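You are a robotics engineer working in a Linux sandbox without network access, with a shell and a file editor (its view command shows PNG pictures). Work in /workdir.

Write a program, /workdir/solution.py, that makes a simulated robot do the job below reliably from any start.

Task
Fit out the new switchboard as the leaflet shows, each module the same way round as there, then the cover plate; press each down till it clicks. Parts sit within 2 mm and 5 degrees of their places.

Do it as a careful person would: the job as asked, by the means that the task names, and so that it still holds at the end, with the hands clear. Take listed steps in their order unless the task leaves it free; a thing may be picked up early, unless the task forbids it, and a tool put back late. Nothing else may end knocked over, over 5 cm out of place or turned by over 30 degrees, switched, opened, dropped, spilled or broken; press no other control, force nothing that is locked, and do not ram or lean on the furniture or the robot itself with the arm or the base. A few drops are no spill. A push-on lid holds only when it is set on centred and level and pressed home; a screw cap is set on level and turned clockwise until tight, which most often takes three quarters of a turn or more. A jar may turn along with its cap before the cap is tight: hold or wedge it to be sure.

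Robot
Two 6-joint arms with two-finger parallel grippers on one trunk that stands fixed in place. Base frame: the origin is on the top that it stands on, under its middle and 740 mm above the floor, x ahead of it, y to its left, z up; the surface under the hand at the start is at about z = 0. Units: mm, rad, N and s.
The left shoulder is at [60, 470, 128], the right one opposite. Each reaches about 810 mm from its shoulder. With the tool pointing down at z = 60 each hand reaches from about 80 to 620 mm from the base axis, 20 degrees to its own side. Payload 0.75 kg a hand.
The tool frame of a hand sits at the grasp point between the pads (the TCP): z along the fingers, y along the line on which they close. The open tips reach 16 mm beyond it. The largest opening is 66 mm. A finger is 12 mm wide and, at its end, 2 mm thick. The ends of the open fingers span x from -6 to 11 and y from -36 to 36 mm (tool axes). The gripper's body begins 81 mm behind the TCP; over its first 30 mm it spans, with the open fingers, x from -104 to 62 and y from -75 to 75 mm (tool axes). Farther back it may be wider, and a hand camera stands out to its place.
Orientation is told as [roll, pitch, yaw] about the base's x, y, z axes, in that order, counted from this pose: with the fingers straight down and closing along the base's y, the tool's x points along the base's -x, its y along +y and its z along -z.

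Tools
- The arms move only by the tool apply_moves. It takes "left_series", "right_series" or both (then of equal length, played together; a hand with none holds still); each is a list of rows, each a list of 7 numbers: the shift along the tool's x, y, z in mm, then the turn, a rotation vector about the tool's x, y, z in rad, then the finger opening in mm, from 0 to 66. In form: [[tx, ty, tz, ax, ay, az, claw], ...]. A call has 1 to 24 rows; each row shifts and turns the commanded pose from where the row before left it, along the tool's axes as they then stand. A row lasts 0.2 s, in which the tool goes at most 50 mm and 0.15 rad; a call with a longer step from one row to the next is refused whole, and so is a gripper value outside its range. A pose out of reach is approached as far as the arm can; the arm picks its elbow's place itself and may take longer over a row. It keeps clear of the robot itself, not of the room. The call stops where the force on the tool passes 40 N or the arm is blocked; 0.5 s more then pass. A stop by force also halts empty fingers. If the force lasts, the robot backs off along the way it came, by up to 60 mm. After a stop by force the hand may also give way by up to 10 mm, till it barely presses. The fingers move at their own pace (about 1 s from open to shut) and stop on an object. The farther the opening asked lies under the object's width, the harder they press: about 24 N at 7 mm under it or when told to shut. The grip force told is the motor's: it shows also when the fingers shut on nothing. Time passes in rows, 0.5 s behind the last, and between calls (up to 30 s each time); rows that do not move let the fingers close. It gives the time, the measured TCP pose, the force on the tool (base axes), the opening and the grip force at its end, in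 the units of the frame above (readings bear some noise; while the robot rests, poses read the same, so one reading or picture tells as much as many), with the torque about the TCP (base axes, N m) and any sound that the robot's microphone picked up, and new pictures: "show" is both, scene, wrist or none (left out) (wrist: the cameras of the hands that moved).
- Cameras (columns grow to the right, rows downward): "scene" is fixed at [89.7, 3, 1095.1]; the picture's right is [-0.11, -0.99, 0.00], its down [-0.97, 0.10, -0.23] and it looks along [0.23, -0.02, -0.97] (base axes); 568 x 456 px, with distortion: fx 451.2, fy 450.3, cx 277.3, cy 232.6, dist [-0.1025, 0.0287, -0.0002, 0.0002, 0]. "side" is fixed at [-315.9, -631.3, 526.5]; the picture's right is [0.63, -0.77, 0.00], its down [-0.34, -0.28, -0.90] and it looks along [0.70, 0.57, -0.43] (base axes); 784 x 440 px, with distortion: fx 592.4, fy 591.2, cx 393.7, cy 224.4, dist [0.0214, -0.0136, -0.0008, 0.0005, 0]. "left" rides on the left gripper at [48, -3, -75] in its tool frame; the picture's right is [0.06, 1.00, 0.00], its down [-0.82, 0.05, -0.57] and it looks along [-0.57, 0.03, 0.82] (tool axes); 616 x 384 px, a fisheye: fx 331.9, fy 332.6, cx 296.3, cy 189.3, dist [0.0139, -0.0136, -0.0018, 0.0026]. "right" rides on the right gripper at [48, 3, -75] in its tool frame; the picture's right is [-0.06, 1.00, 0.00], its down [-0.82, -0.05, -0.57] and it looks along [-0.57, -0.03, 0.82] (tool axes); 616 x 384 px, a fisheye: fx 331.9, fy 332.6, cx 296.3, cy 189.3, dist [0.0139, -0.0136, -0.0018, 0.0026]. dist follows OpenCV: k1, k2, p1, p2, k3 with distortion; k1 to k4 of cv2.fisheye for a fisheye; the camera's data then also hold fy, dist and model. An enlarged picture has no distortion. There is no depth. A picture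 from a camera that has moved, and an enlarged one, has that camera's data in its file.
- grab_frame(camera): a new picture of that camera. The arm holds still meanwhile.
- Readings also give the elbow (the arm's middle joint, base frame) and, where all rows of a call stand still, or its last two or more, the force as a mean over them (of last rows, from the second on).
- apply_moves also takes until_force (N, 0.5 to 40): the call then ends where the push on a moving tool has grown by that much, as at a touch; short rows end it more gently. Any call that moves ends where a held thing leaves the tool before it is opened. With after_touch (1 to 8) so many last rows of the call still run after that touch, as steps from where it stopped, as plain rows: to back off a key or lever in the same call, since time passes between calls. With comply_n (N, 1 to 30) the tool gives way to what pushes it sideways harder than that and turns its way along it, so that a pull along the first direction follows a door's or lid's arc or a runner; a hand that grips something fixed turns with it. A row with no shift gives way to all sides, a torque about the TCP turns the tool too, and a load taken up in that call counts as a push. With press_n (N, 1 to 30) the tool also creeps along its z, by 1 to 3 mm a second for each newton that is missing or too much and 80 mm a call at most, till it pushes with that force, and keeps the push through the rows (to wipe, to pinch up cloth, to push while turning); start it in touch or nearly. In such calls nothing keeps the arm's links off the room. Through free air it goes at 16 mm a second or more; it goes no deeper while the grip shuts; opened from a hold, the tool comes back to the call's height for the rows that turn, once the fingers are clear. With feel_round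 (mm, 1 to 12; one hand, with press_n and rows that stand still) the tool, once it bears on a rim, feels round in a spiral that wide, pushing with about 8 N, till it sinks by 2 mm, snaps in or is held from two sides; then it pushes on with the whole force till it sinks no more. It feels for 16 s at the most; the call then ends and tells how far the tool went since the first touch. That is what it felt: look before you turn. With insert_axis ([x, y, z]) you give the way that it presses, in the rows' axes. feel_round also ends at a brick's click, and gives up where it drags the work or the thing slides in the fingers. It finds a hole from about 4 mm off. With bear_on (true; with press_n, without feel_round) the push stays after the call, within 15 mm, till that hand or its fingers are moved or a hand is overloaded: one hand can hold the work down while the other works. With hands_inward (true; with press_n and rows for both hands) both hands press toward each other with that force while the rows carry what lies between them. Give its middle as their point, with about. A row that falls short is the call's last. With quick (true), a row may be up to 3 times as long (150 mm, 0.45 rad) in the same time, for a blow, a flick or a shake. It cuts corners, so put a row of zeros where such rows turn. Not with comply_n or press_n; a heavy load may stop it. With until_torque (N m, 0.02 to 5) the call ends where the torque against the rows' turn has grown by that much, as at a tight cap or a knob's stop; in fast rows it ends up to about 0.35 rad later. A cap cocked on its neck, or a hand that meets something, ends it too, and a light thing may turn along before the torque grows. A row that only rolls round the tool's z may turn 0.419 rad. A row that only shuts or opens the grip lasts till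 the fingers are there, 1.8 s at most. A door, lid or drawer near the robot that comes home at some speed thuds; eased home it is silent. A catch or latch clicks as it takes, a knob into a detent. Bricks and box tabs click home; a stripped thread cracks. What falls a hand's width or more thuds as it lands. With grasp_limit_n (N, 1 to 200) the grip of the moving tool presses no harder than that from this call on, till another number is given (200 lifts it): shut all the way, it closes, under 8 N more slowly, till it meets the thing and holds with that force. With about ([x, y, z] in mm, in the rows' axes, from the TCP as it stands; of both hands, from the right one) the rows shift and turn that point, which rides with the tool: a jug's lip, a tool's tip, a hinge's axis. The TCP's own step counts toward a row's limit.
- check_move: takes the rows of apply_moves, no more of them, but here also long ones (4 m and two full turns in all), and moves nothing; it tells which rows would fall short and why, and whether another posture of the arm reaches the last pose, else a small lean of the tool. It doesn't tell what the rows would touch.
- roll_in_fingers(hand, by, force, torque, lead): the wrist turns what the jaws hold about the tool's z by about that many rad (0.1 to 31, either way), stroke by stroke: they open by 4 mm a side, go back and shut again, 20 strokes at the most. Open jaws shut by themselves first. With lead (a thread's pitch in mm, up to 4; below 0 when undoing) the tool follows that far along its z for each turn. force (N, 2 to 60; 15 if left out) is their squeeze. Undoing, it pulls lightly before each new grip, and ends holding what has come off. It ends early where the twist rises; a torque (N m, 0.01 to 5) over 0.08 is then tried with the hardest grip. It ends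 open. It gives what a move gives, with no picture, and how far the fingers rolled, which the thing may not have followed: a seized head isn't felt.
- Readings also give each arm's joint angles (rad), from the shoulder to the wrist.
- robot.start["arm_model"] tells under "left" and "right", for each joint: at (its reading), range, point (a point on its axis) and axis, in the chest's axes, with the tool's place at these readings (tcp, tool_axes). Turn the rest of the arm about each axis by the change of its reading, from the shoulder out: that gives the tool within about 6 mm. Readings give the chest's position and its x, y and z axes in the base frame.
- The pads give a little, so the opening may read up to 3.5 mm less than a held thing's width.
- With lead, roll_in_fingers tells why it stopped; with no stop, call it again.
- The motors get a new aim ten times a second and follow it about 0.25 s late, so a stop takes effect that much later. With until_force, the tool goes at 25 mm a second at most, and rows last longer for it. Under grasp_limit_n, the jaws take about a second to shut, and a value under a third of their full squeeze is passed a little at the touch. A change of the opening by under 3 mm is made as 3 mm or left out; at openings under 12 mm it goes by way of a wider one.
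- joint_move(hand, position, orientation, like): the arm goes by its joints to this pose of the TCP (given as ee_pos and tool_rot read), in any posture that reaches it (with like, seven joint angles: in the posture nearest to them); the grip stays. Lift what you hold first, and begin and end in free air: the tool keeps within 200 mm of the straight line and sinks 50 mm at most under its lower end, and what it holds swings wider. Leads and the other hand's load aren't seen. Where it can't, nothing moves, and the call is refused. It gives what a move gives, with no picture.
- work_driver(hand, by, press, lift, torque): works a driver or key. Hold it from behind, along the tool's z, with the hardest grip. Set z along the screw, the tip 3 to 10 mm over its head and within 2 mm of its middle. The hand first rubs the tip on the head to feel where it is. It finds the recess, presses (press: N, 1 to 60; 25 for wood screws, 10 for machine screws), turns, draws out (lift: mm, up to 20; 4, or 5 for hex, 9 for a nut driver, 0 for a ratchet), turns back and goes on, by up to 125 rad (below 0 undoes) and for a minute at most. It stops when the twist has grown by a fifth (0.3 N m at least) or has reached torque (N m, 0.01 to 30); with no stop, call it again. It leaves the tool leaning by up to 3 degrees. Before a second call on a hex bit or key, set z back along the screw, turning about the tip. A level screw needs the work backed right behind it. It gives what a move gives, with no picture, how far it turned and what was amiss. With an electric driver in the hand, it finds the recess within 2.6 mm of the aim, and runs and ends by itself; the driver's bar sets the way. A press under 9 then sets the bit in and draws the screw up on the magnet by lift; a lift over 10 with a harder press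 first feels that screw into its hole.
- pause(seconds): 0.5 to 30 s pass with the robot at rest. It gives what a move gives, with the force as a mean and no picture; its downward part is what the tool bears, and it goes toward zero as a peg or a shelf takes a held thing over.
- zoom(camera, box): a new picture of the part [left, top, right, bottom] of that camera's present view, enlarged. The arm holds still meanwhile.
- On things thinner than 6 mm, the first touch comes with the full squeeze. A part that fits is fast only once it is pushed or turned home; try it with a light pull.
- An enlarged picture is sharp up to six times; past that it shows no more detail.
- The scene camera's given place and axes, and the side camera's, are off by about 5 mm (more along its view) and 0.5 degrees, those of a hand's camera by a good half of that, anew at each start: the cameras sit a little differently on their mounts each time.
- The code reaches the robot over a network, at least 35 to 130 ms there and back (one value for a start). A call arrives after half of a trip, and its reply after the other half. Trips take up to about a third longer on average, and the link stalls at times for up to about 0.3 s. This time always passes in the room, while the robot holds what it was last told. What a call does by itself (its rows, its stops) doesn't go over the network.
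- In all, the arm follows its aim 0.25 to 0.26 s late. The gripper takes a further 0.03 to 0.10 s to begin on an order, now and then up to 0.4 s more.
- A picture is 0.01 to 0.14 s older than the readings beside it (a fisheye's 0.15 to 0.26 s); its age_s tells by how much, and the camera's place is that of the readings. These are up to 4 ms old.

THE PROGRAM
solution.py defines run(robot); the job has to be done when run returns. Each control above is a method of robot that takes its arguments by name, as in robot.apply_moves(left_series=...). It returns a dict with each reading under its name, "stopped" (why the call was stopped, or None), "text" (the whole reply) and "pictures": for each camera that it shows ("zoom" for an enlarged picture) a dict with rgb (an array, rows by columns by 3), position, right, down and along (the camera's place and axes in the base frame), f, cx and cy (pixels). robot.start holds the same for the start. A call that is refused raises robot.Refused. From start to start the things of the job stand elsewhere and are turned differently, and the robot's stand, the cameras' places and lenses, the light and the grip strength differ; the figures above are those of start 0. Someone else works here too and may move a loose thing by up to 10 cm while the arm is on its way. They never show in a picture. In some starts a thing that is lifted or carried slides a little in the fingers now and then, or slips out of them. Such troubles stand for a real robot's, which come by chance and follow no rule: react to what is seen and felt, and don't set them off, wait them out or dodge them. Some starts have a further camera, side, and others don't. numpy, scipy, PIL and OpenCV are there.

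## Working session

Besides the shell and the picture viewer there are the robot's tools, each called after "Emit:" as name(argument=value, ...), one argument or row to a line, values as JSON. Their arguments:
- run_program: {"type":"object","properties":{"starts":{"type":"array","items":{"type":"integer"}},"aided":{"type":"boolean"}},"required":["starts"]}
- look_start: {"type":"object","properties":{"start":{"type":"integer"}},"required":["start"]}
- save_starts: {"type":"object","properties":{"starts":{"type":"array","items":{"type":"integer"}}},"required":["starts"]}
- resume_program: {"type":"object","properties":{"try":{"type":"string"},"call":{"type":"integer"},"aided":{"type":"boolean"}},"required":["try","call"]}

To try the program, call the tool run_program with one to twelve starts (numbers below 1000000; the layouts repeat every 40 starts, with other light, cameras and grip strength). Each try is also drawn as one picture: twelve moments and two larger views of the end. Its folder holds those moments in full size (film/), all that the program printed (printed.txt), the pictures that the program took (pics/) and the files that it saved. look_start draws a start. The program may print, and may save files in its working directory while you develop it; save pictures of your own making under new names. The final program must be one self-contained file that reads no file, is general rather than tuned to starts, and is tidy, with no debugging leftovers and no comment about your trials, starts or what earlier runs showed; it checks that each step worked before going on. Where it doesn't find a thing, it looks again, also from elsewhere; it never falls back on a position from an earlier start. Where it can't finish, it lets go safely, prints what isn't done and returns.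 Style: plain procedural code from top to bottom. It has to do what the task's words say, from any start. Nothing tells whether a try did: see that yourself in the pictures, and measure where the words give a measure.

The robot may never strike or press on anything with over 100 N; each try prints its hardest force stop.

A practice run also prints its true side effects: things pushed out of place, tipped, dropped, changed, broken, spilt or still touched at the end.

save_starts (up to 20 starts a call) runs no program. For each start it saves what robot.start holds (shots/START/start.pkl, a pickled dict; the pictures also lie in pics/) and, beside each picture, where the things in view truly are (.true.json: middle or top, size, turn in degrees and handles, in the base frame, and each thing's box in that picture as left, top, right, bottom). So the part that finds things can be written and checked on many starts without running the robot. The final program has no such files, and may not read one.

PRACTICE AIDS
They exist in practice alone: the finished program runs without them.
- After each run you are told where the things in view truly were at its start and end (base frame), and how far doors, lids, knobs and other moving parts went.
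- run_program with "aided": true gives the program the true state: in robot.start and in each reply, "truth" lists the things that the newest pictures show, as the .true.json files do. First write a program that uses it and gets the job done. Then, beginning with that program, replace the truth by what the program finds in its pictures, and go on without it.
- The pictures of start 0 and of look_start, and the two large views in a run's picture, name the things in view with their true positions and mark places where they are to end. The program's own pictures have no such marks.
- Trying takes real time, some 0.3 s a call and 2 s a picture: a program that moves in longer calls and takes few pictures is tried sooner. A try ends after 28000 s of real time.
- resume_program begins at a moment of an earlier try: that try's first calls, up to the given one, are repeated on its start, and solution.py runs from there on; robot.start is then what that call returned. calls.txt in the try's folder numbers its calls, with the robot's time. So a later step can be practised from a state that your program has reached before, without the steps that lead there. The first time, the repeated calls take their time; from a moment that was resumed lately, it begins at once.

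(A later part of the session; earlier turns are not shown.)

```bash
cd /workdir && cat src/g_job.py
```

```text
# ---------------------------------------------------------------- the job

LEDGES = [flat(x, y, BODY) for x in (-95, 95) for y in (-45, 0, 45)]
WINDOW_CORNERS = np.array([(x, y, 0) for x in (-WINDOW_X, WINDOW_X) for y in (-WINDOW_FAR, WINDOW_FAR)])


def slot_of(step):
    return flat(*LEAFLET[step][1:], 0)


def body_corners(kind):
    w = half_width(kind) - 1.7
    return np.array([(x, y, -BODY) for x in (-w, w) for y in (-19, 19)])


def in_slot(arm, pose, filled):
    x, y, z = (inverse(arm.box) @ pose)[:3, 3]
    return any(np.hypot(x - sx, y - sy) < 12 and z < 12 for _, sx, sy in LEAFLET[:filled])


def box_for(taker, arm):
    """Where the taker has the box, going by where the arm last saw it."""
    box = taker.origin @ inverse(arm.origin) @ arm.box
    return flat(*box[:2, 3], BOX_TOP, yaw_of(box))


def hand_to(taker, arm):
    """Gives the taker its turn at the box."""
    if taker is not arm:
        park(arm)
        taker.box = box_for(taker, arm)
    return taker


def module_yaws(kind, heading):
    """A module that looks the same either way round is taken to face as the others do."""
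    return heading + np.radians(np.arange(-90, 90, 10) if kind in SYMMETRIC else np.arange(0, 360, 10))


def likely_modules(arm, step, heading, near):
    """Yields places where the step's module may stand, from the overviews at hand and new ones."""
    kind = LEAFLET[step][0]
    for views in itertools.chain([arm.overviews], overviews(arm, near, 2)):
        if views is not arm.overviews:
            arm.overviews, arm.emptied = views, []
        found = [result for view in views
                 for result in scan(view, MODULES[kind], BODY + 3, CAP, module_yaws(kind, heading), 7,
                                    [(BOXES[step], arm.box)], [5, 5, 4, 0.04, 0.04, 0.15])]
        tried = list(arm.emptied)
        for result in sorted(found, key=lambda result: -result["share"] - result["colour"] - result["marks"]):
            place = result["pose"][:2, 3]
            if (convincing(result, 0.65, -1) and result["share"] + result["colour"] > 1.0
                    and all(norm(place - other) > 20 for other in tried) and len(tried) < len(arm.emptied) + 3):
                tried.append(place)
                yield flat(*place, result["pose"][2, 3], yaw_of(result["pose"]))


def plan(arm, source, slot, failed=()):
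    """The grip for a module. If no grip does for both its place and its slot, also the ledge
    of the box on which it is to be set down, and the arm that takes it from there."""
    cost, grip = best_grip(arm, source, arm.box @ slot)
    options = [SimpleNamespace(cost=cost, grip=grip, ledge=None, taker=arm, way="direct")]
    for ledge, taker in itertools.product(LEDGES, (arm, arm.other)):
        box = box_for(taker, arm)
        onward = best_grip(taker, box @ ledge, box @ slot)[0]
        for way, grips, extra in (("lengthwise", GRIPS, 5), ("crosswise", CROSS_GRIPS, 8)):
            cost, grip = best_grip(arm, source, arm.box @ ledge, grips)
            options.append(SimpleNamespace(cost=cost + onward + extra, grip=grip, ledge=ledge, taker=taker,
                                           way=f"{way} to {taker.name}"))
    return min(options, key=lambda option: option.cost + 3 * failed.count(option.way) ** 2)


def confirm_module(arm, step, guess):
    """Looks at a module from close above, from other sides if glare or shade leave a doubt.
    Gives its pose if it is of the step's kind."""
    kind, grip = LEAFLET[step][0], plan(arm, guess, slot_of(step)).grip
    arm.claw = 60
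    rise(arm, CARRY)
    above = lifted(guess, max(55, CARRY - 25 - guess[2, 3]))
    for back, swing in ((10, 0), (30, 1.2), (30, -1.2)):
        move(arm, above @ flat(0, 0, 0, swing) @ grip @ frame((back, 0, 0)))
        found = find(look(arm), MODULES[kind], guess @ flat(0, 0, 0, -yaw_of(guess)), CAP, (70, 70),
                     module_yaws(kind, yaw_of(guess)), 5, [(BOXES[step], arm.box)], STEADY)
        found = [result for result in found if convincing(result, 0.6, -1) and not in_slot(arm, result["pose"], step)]
        poses = [result["pose"] for result in found if convincing(result, 0.75, 0.4) and result["marks"] > 0.6]
        if poses or not found:
            break
    return min(poses, key=lambda pose: norm(pose[:3, 3] - guess[:3, 3]), default=None)


def locate_module(arm, step, hints, heading):
    """Gives the arm that has found the step's module, and the module's pose or None."""
    for _ in range(2):
        near = hints[0][:2, 3] if hints else (330, arm.side * 290)
        for guess in itertools.chain(hints, likely_modules(arm, step, heading, near)):
            pose = confirm_module(arm, step, guess)
            if pose is not None:
                return arm, pose
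        arm, hints = hand_to(arm.other, arm), []
    return arm, None


def bring(arm, filled, target, corners, stages):
    """Lines the held part up over its target, looking for the box anew if it has gone."""
    for _ in range(3):
        if line_up(arm, filled, target, corners, stages):
            return True
        rise(arm, CARRY)
        if not holding(arm) or not seek_box(arm, filled, arm.box[:2, 3]):
            break
    return False


def insert_module(arm, step):
    """Lowers the held module into its slot, as far as the fingers allow, and lets go."""
    slot, corners = slot_of(step), body_corners(LEAFLET[step][0])
    if not bring(arm, step, slot, corners, [(50, 12), (29, 2.5)]):
        return False
    for _ in range(4):
        if feed_in(arm, slot, corners, BODY, 3.5):
            for _ in range(2):
                if offset_from(arm, slot)[2, 3] > 6.5:
                    hold_over(arm, slot, 2, 5.0)
            release(arm, 10)
            return True
        ease(arm)
        if not holding(arm) or not line_up(arm, step, slot, corners, [(29, 2.5)]):
            break
    return False


def set_on_ledge(arm, step, ledge):
    if not bring(arm, step, ledge, body_corners(LEAFLET[step][0]), [(34, 12), (15, 2.5), (5, 2)]):
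        return False
    hold_over(arm, ledge, -3, 4.0)
    release(arm, 16)
    return True


def seat_height(arm, step):
    """How far the step's module stands above its seat, or None if it is not seen in its slot."""
    rise(arm, 105)
    view = look(arm)
    if not sight_box(arm, view, step + 1):
        return None
    slot = arm.box @ slot_of(step)
    result = max((fit(view, MODULES[LEAFLET[step][0]], lifted(slot, z), [1, 1, 4, 0.05, 0.05, 0.03],
                      (5, 3, 2, 2), [(BOXES[step], arm.box)]) for z in (0, 3, 6, 10)),
                 key=lambda result: result["share"])
    return (inverse(slot) @ result["pose"])[2, 3] if result["share"] > 0.5 else None


def seat_module(arm, step, grip):
    """Presses the module in the step's slot till it clicks, and checks that it is home."""
    top = MODULES[LEAFLET[step][0]]["blocks"][:, 1, 2].max()
    height = 2.0
    for _ in range(3):
        if not arm.clicked:
            press_on(arm, arm.box @ lifted(slot_of(step), top + height), grip)
        height = seat_height(arm, step)
        if height is None or height < 2 and arm.clicked:
            return arm.clicked
        arm.clicked = False
    return height < 0.7


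def fit_module(arm, step, headings):
    """Fetches the step's module and fits it. Gives the arm at work, and whether it is done."""
    kind, slot, hints, failed = LEAFLET[step][0], slot_of(step), [], []
    for _ in range(10):
        heading = np.angle(np.exp(1j * np.array(list(headings.values()))).sum())
        arm, pose = locate_module(arm, step, hints, heading)
        if pose is None:
            break
        headings.setdefault(step, yaw_of(pose))
        choice = plan(arm, pose, slot, failed)
        width = 2 * half_width(kind) if choice.way.startswith("crosswise") else 44
        hints, arm.clicked = [flat(*pose[:3, 3], yaw_of(pose))], False
        if grasp(arm, MODULES[kind], pose, choice.grip, -4, width, [(BOXES[step], arm.box)]):
            arm.emptied.append(pose[:2, 3])
            if choice.ledge is None and insert_module(arm, step):
                if seat_module(arm, step, choice.grip):
                    return arm, True
                hints = [arm.box @ lifted(slot, 12)]
            elif choice.ledge is not None and set_on_ledge(arm, step, choice.ledge):
                arm = hand_to(choice.taker, arm)
                hints, failed = [arm.box @ choice.ledge], []
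                continue
        if holding(arm):
            put_back(arm)
        failed.append(choice.way)
    return arm, False


def confirm_cover(arm, guess):
    """Looks at the cover from close above. Gives its pose and the grip for it, or None."""
    poses = [guess @ flat(0, 0, 0, angle) for angle in (0, np.pi)]
    _, grip, pose = min(((*best_grip(arm, pose, arm.box), pose) for pose in poses), key=lambda option: option[0])
    arm.claw = OPEN
    rise(arm, CARRY)
    move(arm, lifted(pose, max(75, 115 - pose[2, 3])) @ grip)
    view = look(arm)
    best = find(view, COVER, pose, COVER_THICK, (60, 60), 2 * NEAR_YAWS, 3, (), TILTED)[0]
    best = refine_tilt(view, COVER, COVER_THICK, best)
    return (best["pose"], grip) if convincing(best, 0.7, 0.2) else None


def likely_covers(arm):
    for views in overviews(arm, (300, arm.side * 340), 1):
        for height in (15, 50):
            best = scan(views[0], COVER, height, COVER_THICK, ALL_ROUND[:30], 5, (), TILTED)[0]
            best = refine_tilt(views[0], COVER, COVER_THICK, best)
            if convincing(best, 0.55, 0.2):
                yield best["pose"]
                break


def locate_cover(arm, hints):
    """Gives the arm that has found the cover, and its pose and grip or None."""
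    for _ in range(2):
        for guess in itertools.chain(hints, likely_covers(arm)):
            found = confirm_cover(arm, guess)
            if found is not None:
                return arm, found
        arm, hints = hand_to(arm.other, arm), []
    return arm, None


def lay_cover(arm):
    """Lowers the held cover over the modules' caps, as far as the fingers allow, and lets go."""
    filled, seat = len(LEAFLET), np.eye(4)
    sight_load(arm, look(arm))
    goal = arm.box @ inverse(arm.load.pose)
    if norm((goal - arm.pose)[:2, 3]) > 60 or norm(as_six(inverse(goal) @ arm.pose)[3:]) > 0.5:
        for axes in (arm.pose, goal):
            move(arm, frame((270, arm.side * 210, CARRY), axes[:3, :3]))
    if not holding(arm) or not bring(arm, filled, seat, WINDOW_CORNERS, [(55, 12), (30, 3), (19, 1.5)]):
        return False
    tips = apply(inverse(arm.load.pose), [TIP + (x, 0, 0) for x in (-TIP_HALF, TIP_HALF)])[:, 2].min()
    feed_in(arm, seat, WINDOW_CORNERS, CAP, np.clip(tips - 0.7, 0.8, 3))
    if not holding(arm):
        return False
    release(arm, 6)
    return True


def cover_height(arm):
    """How far the cover's highest corner is above its seat, or None if it is not on the box."""
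    rise(arm, 110)
    arm.claw = OPEN
    move(arm, shifted(arm.pose, 15 * UP))
    view = look(arm)
    box = fit(view, BOXES[-1], arm.box, STEADY, others=[(COVER, lifted(arm.box, 2))])
    result = max((fit(view, COVER, lifted(arm.box, z), STEADY, others=[(BOXES[-1], arm.box)]) for z in (0, 4, 8, 12)),
                 key=lambda result: result["share"])
    if box["share"] > 0.6:
        arm.box = box["pose"]
    return apply(inverse(arm.box) @ result["pose"], WINDOW_CORNERS)[:, 2].max() if result["share"] > 0.6 else None


def seat_cover(arm):
    """If the cover lies round the caps, presses it till it clicks, and checks that it is home."""
    grip = best_grip(arm, arm.box, arm.box)[1]
    for x in (0, 0, -45, 45, None):
        height = cover_height(arm)
        if height is None or height > 8.5 or x is None or arm.clicked and height < 3:
            break
        press_on(arm, arm.box @ frame((x, 0, COVER_THICK + min(height, 4))), grip)
    return arm.clicked and (height is None or height < 3)


def fit_cover(arm):
    """Fetches the cover and fits it. Gives the arm at work, and whether it is done."""
    hints = []
    for _ in range(7):
        arm, found = locate_cover(arm, hints)
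        if found is None:
            break
        pose, grip = found
        on_caps = norm((pose - arm.box)[:2, 3]) < 15
        hints, arm.clicked = [pose], False
        if grasp(arm, COVER, pose, grip, 4 if on_caps else 1.5, 2 * WINDOW_NEAR):
            hints = [lifted(arm.box, CAP), pose]
            if lay_cover(arm) and seat_cover(arm):
                return arm, True
        if holding(arm):
            put_back(arm)
            hints = [pose]
    return arm, False


def do_job(left, right):
    """Gives what is not done, or None."""
    park(left)
    for arm in (right, left):
        if not get_ready(arm):
            return "no module is fitted, as the box was not found"
        if arm is right:
            park(arm)
    headings = {}
    for step, (kind, _, _) in enumerate(LEAFLET):
        arm, done = fit_module(hand_to(left, arm), step, headings)
        if not done:
            return f"module {step + 1} ({kind}), the modules after it and the cover plate are not fitted"
    return None if fit_cover(hand_to(right, arm))[1] else "the cover plate is not fitted"


def run(robot):
    left, right = make_arm(robot, "left"), make_arm(robot, "right")
    left.other, right.other = right, left
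    try:
        missing = do_job(left, right)
    except robot.Refused as refusal:
        missing = f"the robot refused a move ({refusal})"
    for arm in (left, right):
        if holding(arm):
            put_back(arm)
        park(arm)
    if missing:
        print("Not done:", missing)
```

```bash
cd /workdir && cat src/a_geom.py src/d_motion.py src/e_finding.py
```

```text
import itertools
from types import SimpleNamespace

import cv2
import numpy as np
from scipy.linalg import block_diag
from scipy.optimize import least_squares
from scipy.spatial.transform import Rotation

# ---------------------------------------------------------------- geometry

UP = np.array([0.0, 0.0, 1.0])
DOWN_AXES = np.diag([-1.0, 1.0, -1.0])


def turn(vector):
    return cv2.Rodrigues(np.asarray(vector, float))[0]


def turn_vector(matrix):
    return Rotation.from_matrix(matrix).as_rotvec()


def frame(position=(0, 0, 0), axes=None):
    pose = np.eye(4)
    pose[:3, 3] = position
    if axes is not None:
        pose[:3, :3] = axes
    return pose


def flat(x, y, z, yaw=0.0):
    return frame((x, y, z), turn((0, 0, yaw)))


def nudge(six):
    return frame(six[:3], turn(six[3:]))


def inverse(pose):
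    return frame(-pose[:3, :3].T @ pose[:3, 3], pose[:3, :3].T)


def apply(pose, points):
    return np.asarray(points, float) @ pose[:3, :3].T + pose[:3, 3]


def as_six(pose):
    return np.r_[pose[:3, 3], turn_vector(pose[:3, :3])]


def yaw_of(pose):
    return np.arctan2(pose[1, 0] - pose[0, 1], pose[0, 0] + pose[1, 1])


def tilt_of(pose):
    return np.arccos(np.clip(pose[2, 2], -1, 1))


def wrap(angle):
    return (angle + np.pi) % (2 * np.pi) - np.pi


def shifted(pose, shift):
    return frame(pose[:3, 3] + shift, pose[:3, :3])


def norm(vector):
    return float(np.linalg.norm(vector))


def stated_camera(picture):
    u, _, v = np.linalg.svd(np.c_[picture["right"], picture["down"], picture["along"]])
    return frame(picture["position"], u @ v)


def project(picture, points):
    """Pixels of points that are given in the camera's frame."""
    x, y, z = points[..., 0], points[..., 1], points[..., 2]
    k = picture.get("dist")
    if picture.get("model") == "fisheye":
        radius = np.hypot(x, y) + 1e-9
        angle = np.minimum(np.arctan2(radius, z), 1.5)
        a2 = angle * angle
        scale = angle * (1 + a2 * (k[0] + a2 * (k[1] + a2 * (k[2] + a2 * k[3])))) / radius
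        a, b = x * scale, y * scale
    else:
        a, b = x / np.maximum(z, 1e-3), y / np.maximum(z, 1e-3)
        if k is not None:
            r2 = np.minimum(a * a + b * b, 1.2)
            scale = 1 + r2 * (k[0] + r2 * (k[1] + r2 * k[4]))
            a, b = (a * scale + 2 * k[2] * a * b + k[3] * (r2 + 2 * a * a),
                    b * scale + 2 * k[3] * a * b + k[2] * (r2 + 2 * b * b))
    return np.stack([picture["cx"] + picture["f"] * a,
                     picture["cy"] + picture.get("fy", picture["f"]) * b], -1)


# ---------------------------------------------------------------- moving
# An arm keeps its last readings ("joints", "gap", "force"), how far its joints truly are
# from their readings ("error"), the tool's "pose" that follows from both, the angles it
# was last told ("aim"), and by how much those lead the joints through "sag" and friction.

JOINTS = [0, 1, 3, 4, 5, 6]
FRICTION = np.array([2.0, 8.0, 3.0, 0.5, 1.0, 2.0]) * 1e-3
WRIST = np.array([0.0, 0.0, -200.0])
MOST_STRETCH = 605.0
MOST_WAIST = 1.332
MOST_ROLL = 3.03
OPEN = 66.0


def make_arm(robot, name):
    start, model = robot.start, robot.start["arm_model"][name]
    chest = frame(start["chest position"], np.array(start["chest axes"]).T)
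    axes = np.array(model["axis"])[JOINTS] @ chest[:3, :3].T
    tool = frame(model["tcp"], Rotation.from_matrix(np.array(model["tool_axes"]).T).as_matrix())
    arm = SimpleNamespace(robot=robot, name=name, side=1 if name == "left" else -1, claw=OPEN,
                          axes=axes / np.linalg.norm(axes, axis=1, keepdims=True),
                          points=apply(chest, np.array(model["point"])[JOINTS]),
                          at=np.array(model["at"])[JOINTS], home=chest @ tool,
                          error=np.zeros(6), sag=np.zeros(6), lead=np.zeros(6),
                          clicked=False, box=None, origin=None, load=None, other=None, overviews=[], emptied=[])
    note(arm, start)
    arm.aim = arm.joints
    arm.mount = inverse(arm.pose) @ stated_camera(start["pictures"][name])
    return arm


def note(arm, reply):
    axes = Rotation.from_euler("xyz", reply[arm.name + "_tool_rot"]).as_matrix() @ DOWN_AXES
    arm.joints = solve(arm, frame(reply[arm.name + "_ee_pos"], axes),
                       np.array(reply[arm.name + "_joint angles"])[JOINTS])
    arm.pose = forward(arm, arm.joints + arm.error)[0]
    arm.gap, arm.squeeze = reply[arm.name + "_finger_gap"], reply[arm.name + "_gripper_force"]
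    arm.force = reply[arm.name + "_wrist_force"][2]
    arm.clicked |= any(row.startswith("heard") and ("snap" in row or "click" in row)
                       for row in reply["text"].splitlines())


def forward(arm, joints):
    """The tool's pose at these joint angles, and how it changes with each of them."""
    pose, axes, points = np.eye(4), [], []
    for axis, point, angle in zip(arm.axes, arm.points, joints - arm.at):
        axes.append(pose[:3, :3] @ axis)
        points.append(apply(pose, point))
        rotation = turn(axis * angle)
        pose = pose @ frame(point - rotation @ point, rotation)
    pose = pose @ arm.home
    return pose, np.r_[np.cross(axes, pose[:3, 3] - points).T, np.transpose(axes)]


def solve(arm, goal, joints):
    """The joint angles near the given ones that bring the tool to the goal."""
    joints = joints.copy()
    for _ in range(40):
        pose, jacobian = forward(arm, joints)
        miss = np.r_[goal[:3, 3] - pose[:3, 3], turn_vector(goal[:3, :3] @ pose[:3, :3].T)]
        if norm(miss[:3]) < 0.01 and norm(miss[3:]) < 1e-4:
            break
        step = np.linalg.lstsq(jacobian, miss, rcond=None)[0]
        joints += step * min(1, 0.4 / np.abs(step).max())
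        joints[2] = max(joints[2], 0.1)
    joints[5] = wrap(joints[5])
    return joints


def wrist_of(arm, pose):
    """The wrist's distance from the shoulder, its bearing toward the middle and its height."""
    x, y, z = apply(pose, WRIST) - arm.points[1]
    return norm((x, y, z)), np.arctan2(-arm.side * y, x), z


def within_reach(arm, goal):
    stretch, bearing, z = wrist_of(arm, goal)
    radius = np.sqrt(min(stretch, MOST_STRETCH) ** 2 - z * z)
    bearing = min(bearing, MOST_WAIST)
    wrist = arm.points[1] + (radius * np.cos(bearing), -arm.side * radius * np.sin(bearing), z)
    return shifted(goal, wrist - apply(goal, WRIST))


def waypoints(arm, joints, stride):
    """Poses that take the wrist straight from the aim to these angles, rolling the way it can."""
    a, b = (forward(arm, angles)[0] @ frame(WRIST) for angles in (arm.aim, joints))
    roll = (joints - arm.aim)[[0, 5]] @ np.sign(arm.axes[[0, 5], 2])
    swing = turn_vector(b[:3, :3] @ a[:3, :3].T @ turn(-roll * UP))
    way = norm(b[:3, 3] - a[:3, 3]) + norm(WRIST) * (norm(swing) + 0.5 * abs(roll))
    count = int(np.ceil(max(way / stride, (abs(roll) + norm(swing)) / 0.14, 1)))
    return [frame(a[:3, 3] + t * (b[:3, 3] - a[:3, 3]), turn(t * swing) @ turn(t * roll * UP) @ a[:3, :3])
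            @ frame(-WRIST) for t in np.arange(count + 1) / count]


def play(arm, rows):
    """Sends the rows. False if the robot cut them short."""
    for first in range(0, len(rows), 24):
        series = [[*map(float, row), float(arm.claw)] for row in rows[first:first + 24]]
        reply = arm.robot.apply_moves(**{arm.name + "_series": series})
        note(arm, reply)
        if reply["stopped"] or "out of reach" in reply["text"]:
            arm.aim, arm.sag, arm.lead = arm.joints, np.zeros(6), np.zeros(6)
            return False
    return True


def drive(arm, aim, stride=45.0):
    aim = np.r_[min(aim[0], MOST_WAIST), aim[1:5], np.clip(aim[5], -MOST_ROLL, MOST_ROLL)]
    poses = waypoints(arm, aim, stride)
    arm.aim = aim
    return play(arm, [as_six(inverse(a) @ b) for a, b in zip(poses, poses[1:])])


def move(arm, goal, stride=45.0):
    """Moves the tool through free air, allowing for the joints' sag and friction."""
    joints = solve(arm, within_reach(arm, goal), arm.joints + arm.error) - arm.error
    arm.sag = arm.aim - arm.joints - arm.lead * FRICTION
    arm.lead = np.clip(arm.lead + (joints - arm.joints) / 1.5e-3, -1, 1)
    return drive(arm, joints + arm.sag + arm.lead * FRICTION, stride)


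def push(arm, depth):
    """Sets the aim lower, which makes the soft arm press harder on what it touches."""
    return drive(arm, solve(arm, shifted(forward(arm, arm.aim)[0], -depth * UP), arm.aim), 6.0)


def ease(arm):
    """Takes the load off a tool that has met something, and leaves it where it is."""
    arm.lead = np.zeros(6)
    return drive(arm, arm.joints + arm.sag, 15.0)


def rise(arm, height):
    if arm.pose[2, 3] < height - 8:
        move(arm, shifted(arm.pose, (height - arm.pose[2, 3]) * UP), 30.0)


def set_claw(arm, claw):
    arm.claw = claw
    play(arm, [np.zeros(6)])


def pointing_down(x, y, z, yaw=0.0):
    return flat(x, y, z, yaw) @ frame(axes=DOWN_AXES)


def park(arm):
    rise(arm, 130)
    goal = pointing_down(240, arm.side * 440, 200)
    return any(move(arm, goal) for _ in range(3))


def look(arm):
    note(arm, arm.robot.pause(seconds=0.5))
    view = make_view(arm.robot.grab_frame(camera=arm.name)["pictures"][arm.name], arm.pose @ arm.mount)
    mask_fingers(view, arm.mount, arm.gap)
    return view


# ---------------------------------------------------------------- finding things

NEAR_YAWS = np.radians(np.arange(-12, 13, 3))
TILTED = [10, 10, 12, 0.12, 0.12, 0.15]
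STEADY = [6, 6, 6, 0.04, 0.04, 0.08]
# Places of the tool for an overview (x, y toward the arm's own side, yaw) and the x they show.
VANTAGES = [(x, y, yaw, shown) for y in (30, 130, 235, 345, 450)
            for x, yaw, shown in ((200, 0.0, 330), (320, -2.8, 190))]


def convincing(result, share=0.7, colour=0.35):
    return result["share"] > share and result["colour"] > colour and result["seen"] > 0.15


def surely_the_box(result):
    """Glare may wash out its colours; then its edges have to match all the better."""
    return convincing(result, 0.75) or convincing(result, 0.85, -1)


def calibrate_camera(arm, picture):
    """Finds where the hand's camera truly sits from where it sees the fingers."""
    view, guess = make_view(picture, np.eye(4)), inverse(arm.mount)
    best = max((fit(view, fingers_shape(arm.gap), guess, [4] * 3 + [0.005] * 3, (12, 5, 2.5, 2),
                    start=guess @ frame((x, y, 0))) for x, y in itertools.product((-4, 0, 4), repeat=2)),
               key=lambda result: result["share"])
    if best["share"] > 0.7:
        arm.mount = inverse(best["pose"])
    return best["share"] > 0.7


def overviews(arm, near, count):
    """Yields batches of new views of the table, first of the point `near`, then of the rest."""
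    places = sorted(VANTAGES, key=lambda place: np.hypot(place[3] - near[0], arm.side * place[1] - near[1]))
    for first in range(0, len(places), count):
        views = []
        for x, y, yaw, _ in places[first:first + count]:
            rise(arm, 130)
            move(arm, pointing_down(x, arm.side * y, 190, arm.side * yaw))
            views.append(look(arm))
        yield views


def scan(view, part, height, level, yaws, count, others=(), spread=LOOSE):
    """Searches the whole of an overview for a part that stands at about this height."""
    ahead = view["pose"][:2, 2] / norm(view["pose"][:2, 2])
    x, y = view["pose"][:2, 3] + 170 * ahead
    return find(view, part, flat(x, y, height), level, (220, 220), yaws, count, others, spread)


def refine_tilt(view, part, level, best):
    """Improves a find of a flat part that may lie aslant, by trying other tilts."""
    for _ in range(3):
        if not 0.25 < best["share"] < 0.9:
            break
        tries = [find(view, part, best["pose"] @ frame(axes=turn(tilt)), level, (25, 25), NEAR_YAWS, 1, (), TILTED)[0]
                 for tilt in ((0, 0, 0), (0.12, 0, 0), (-0.12, 0, 0), (0, 0.1, 0), (0, -0.1, 0))]
        best = max([best] + tries, key=lambda result: result["share"] + 0.3 * result["colour"])
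    return best


def seek_box(arm, filled, near):
    for views in overviews(arm, near, 1):
        best = scan(views[0], BOXES[filled], BOX_TOP, 0, ALL_ROUND, 5, carried(arm))[0]
        if surely_the_box(best):
            arm.box = best["pose"]
            return True
    return False


def sight_box(arm, view, filled, others=()):
    """Updates the box's pose from a close view, searching around if it is not where it was."""
    part = BOXES[filled]
    result = fit(view, part, arm.box, STEADY, others=others)
    if result["share"] < 0.75 or norm(result["pose"][:3, 3] - arm.box[:3, 3]) > 8:
        found = find(view, part, arm.box, 0, (120, 120), np.radians(np.arange(-30, 31, 3)), 5, others)
        result = max([result] + found, key=lambda each: each["count"] * each["share"])
    if result["share"] < 0.65 or result["count"] < 120:
        return False
    arm.box = result["pose"]
    return True


def calibrate_joints(arm):
    """Finds the joints' errors from views of the box, which stands level at a known height."""
    sights = []
    for yaw in (-0.2, -1.8):
        way = np.array([np.cos(yaw), arm.side * np.sin(yaw)])
        x, y = arm.box[:2, 3] - 35 * way
        move(arm, pointing_down(x, y, 170, arm.side * yaw))
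        best = find(look(arm), BOXES[0], arm.box, 0, (50, 50), NEAR_YAWS)[0]
        if not surely_the_box(best):
            return False
        sights.append((arm.joints, inverse(arm.pose) @ best["pose"]))

    def misfit(unknowns):
        back = inverse(flat(*unknowns[6:8], BOX_TOP, unknowns[8]))
        misses = [as_six(back @ forward(arm, joints + unknowns[:6])[0] @ seen) * (1, 1, 1, 150, 150, 150)
                  for joints, seen in sights]
        return np.r_[np.ravel(misses), unknowns[:6] * (100, 40, 30, 14, 14, 11)]

    answer = least_squares(misfit, np.r_[np.zeros(6), arm.box[:2, 3], yaw_of(arm.box)], x_scale="jac")
    if np.abs(answer.fun).max() > 3:
        return False
    arm.error, arm.box = answer.x[:6], flat(*answer.x[6:8], BOX_TOP, answer.x[8])
    arm.pose, arm.origin = forward(arm, arm.joints + arm.error)[0], arm.box
    return True


def get_ready(arm):
    """Calibrates the arm's camera and joints, and finds the box."""
    if not calibrate_camera(arm, arm.robot.start["pictures"][arm.name]):
        if not any(calibrate_camera(arm, views[0]) for views in overviews(arm, (190, arm.side * 130), 1)):
            return False
    return any(seek_box(arm, 0, (300, 0)) and calibrate_joints(arm) for _ in range(3))


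def carried(arm):
    return [(arm.load.part, arm.pose @ arm.load.pose)] if arm.load else []


def sight_load(arm, view, others=()):
    """Updates where the held part sits in the fingers; it may have slid down or swung. Where
    it shows too faintly for that, it is taken to sit as before."""
    load, axes = arm.load, arm.pose[:3, :3]
    gripped, last = arm.pose @ load.gripped, arm.pose @ load.pose
    slid = [last] + [shifted(gripped, -drop * UP) for drop in (0, 3, 6, 9)]
    swung = (frame(gripped[:3, 3] + x * axes[:, 0] - drop * UP, turn(swing * axes[:, 1]) @ gripped[:3, :3])
             for x in (-5, 0, 5) for drop in (0, 4, 8, 12) for swing in (-0.25, 0, 0.25))
    for starts, spread, share in ((slid, [1.5, 0.7, 5, 0.015, 0.025, 0.015], 0.62),
                                  (swung, [6, 0.7, 8, 0.015, 0.2, 0.015], 0.8)):
        best = max((fit(view, load.part, gripped, spread, (6, 3, 2, 2), others, start, axes) for start in starts),
                   key=lambda result: result["share"] + 0.3 * result["marks"])
        if best["share"] > share:
            load.pose = inverse(arm.pose) @ best["pose"]
            break
    return best["share"] > 0.4
```

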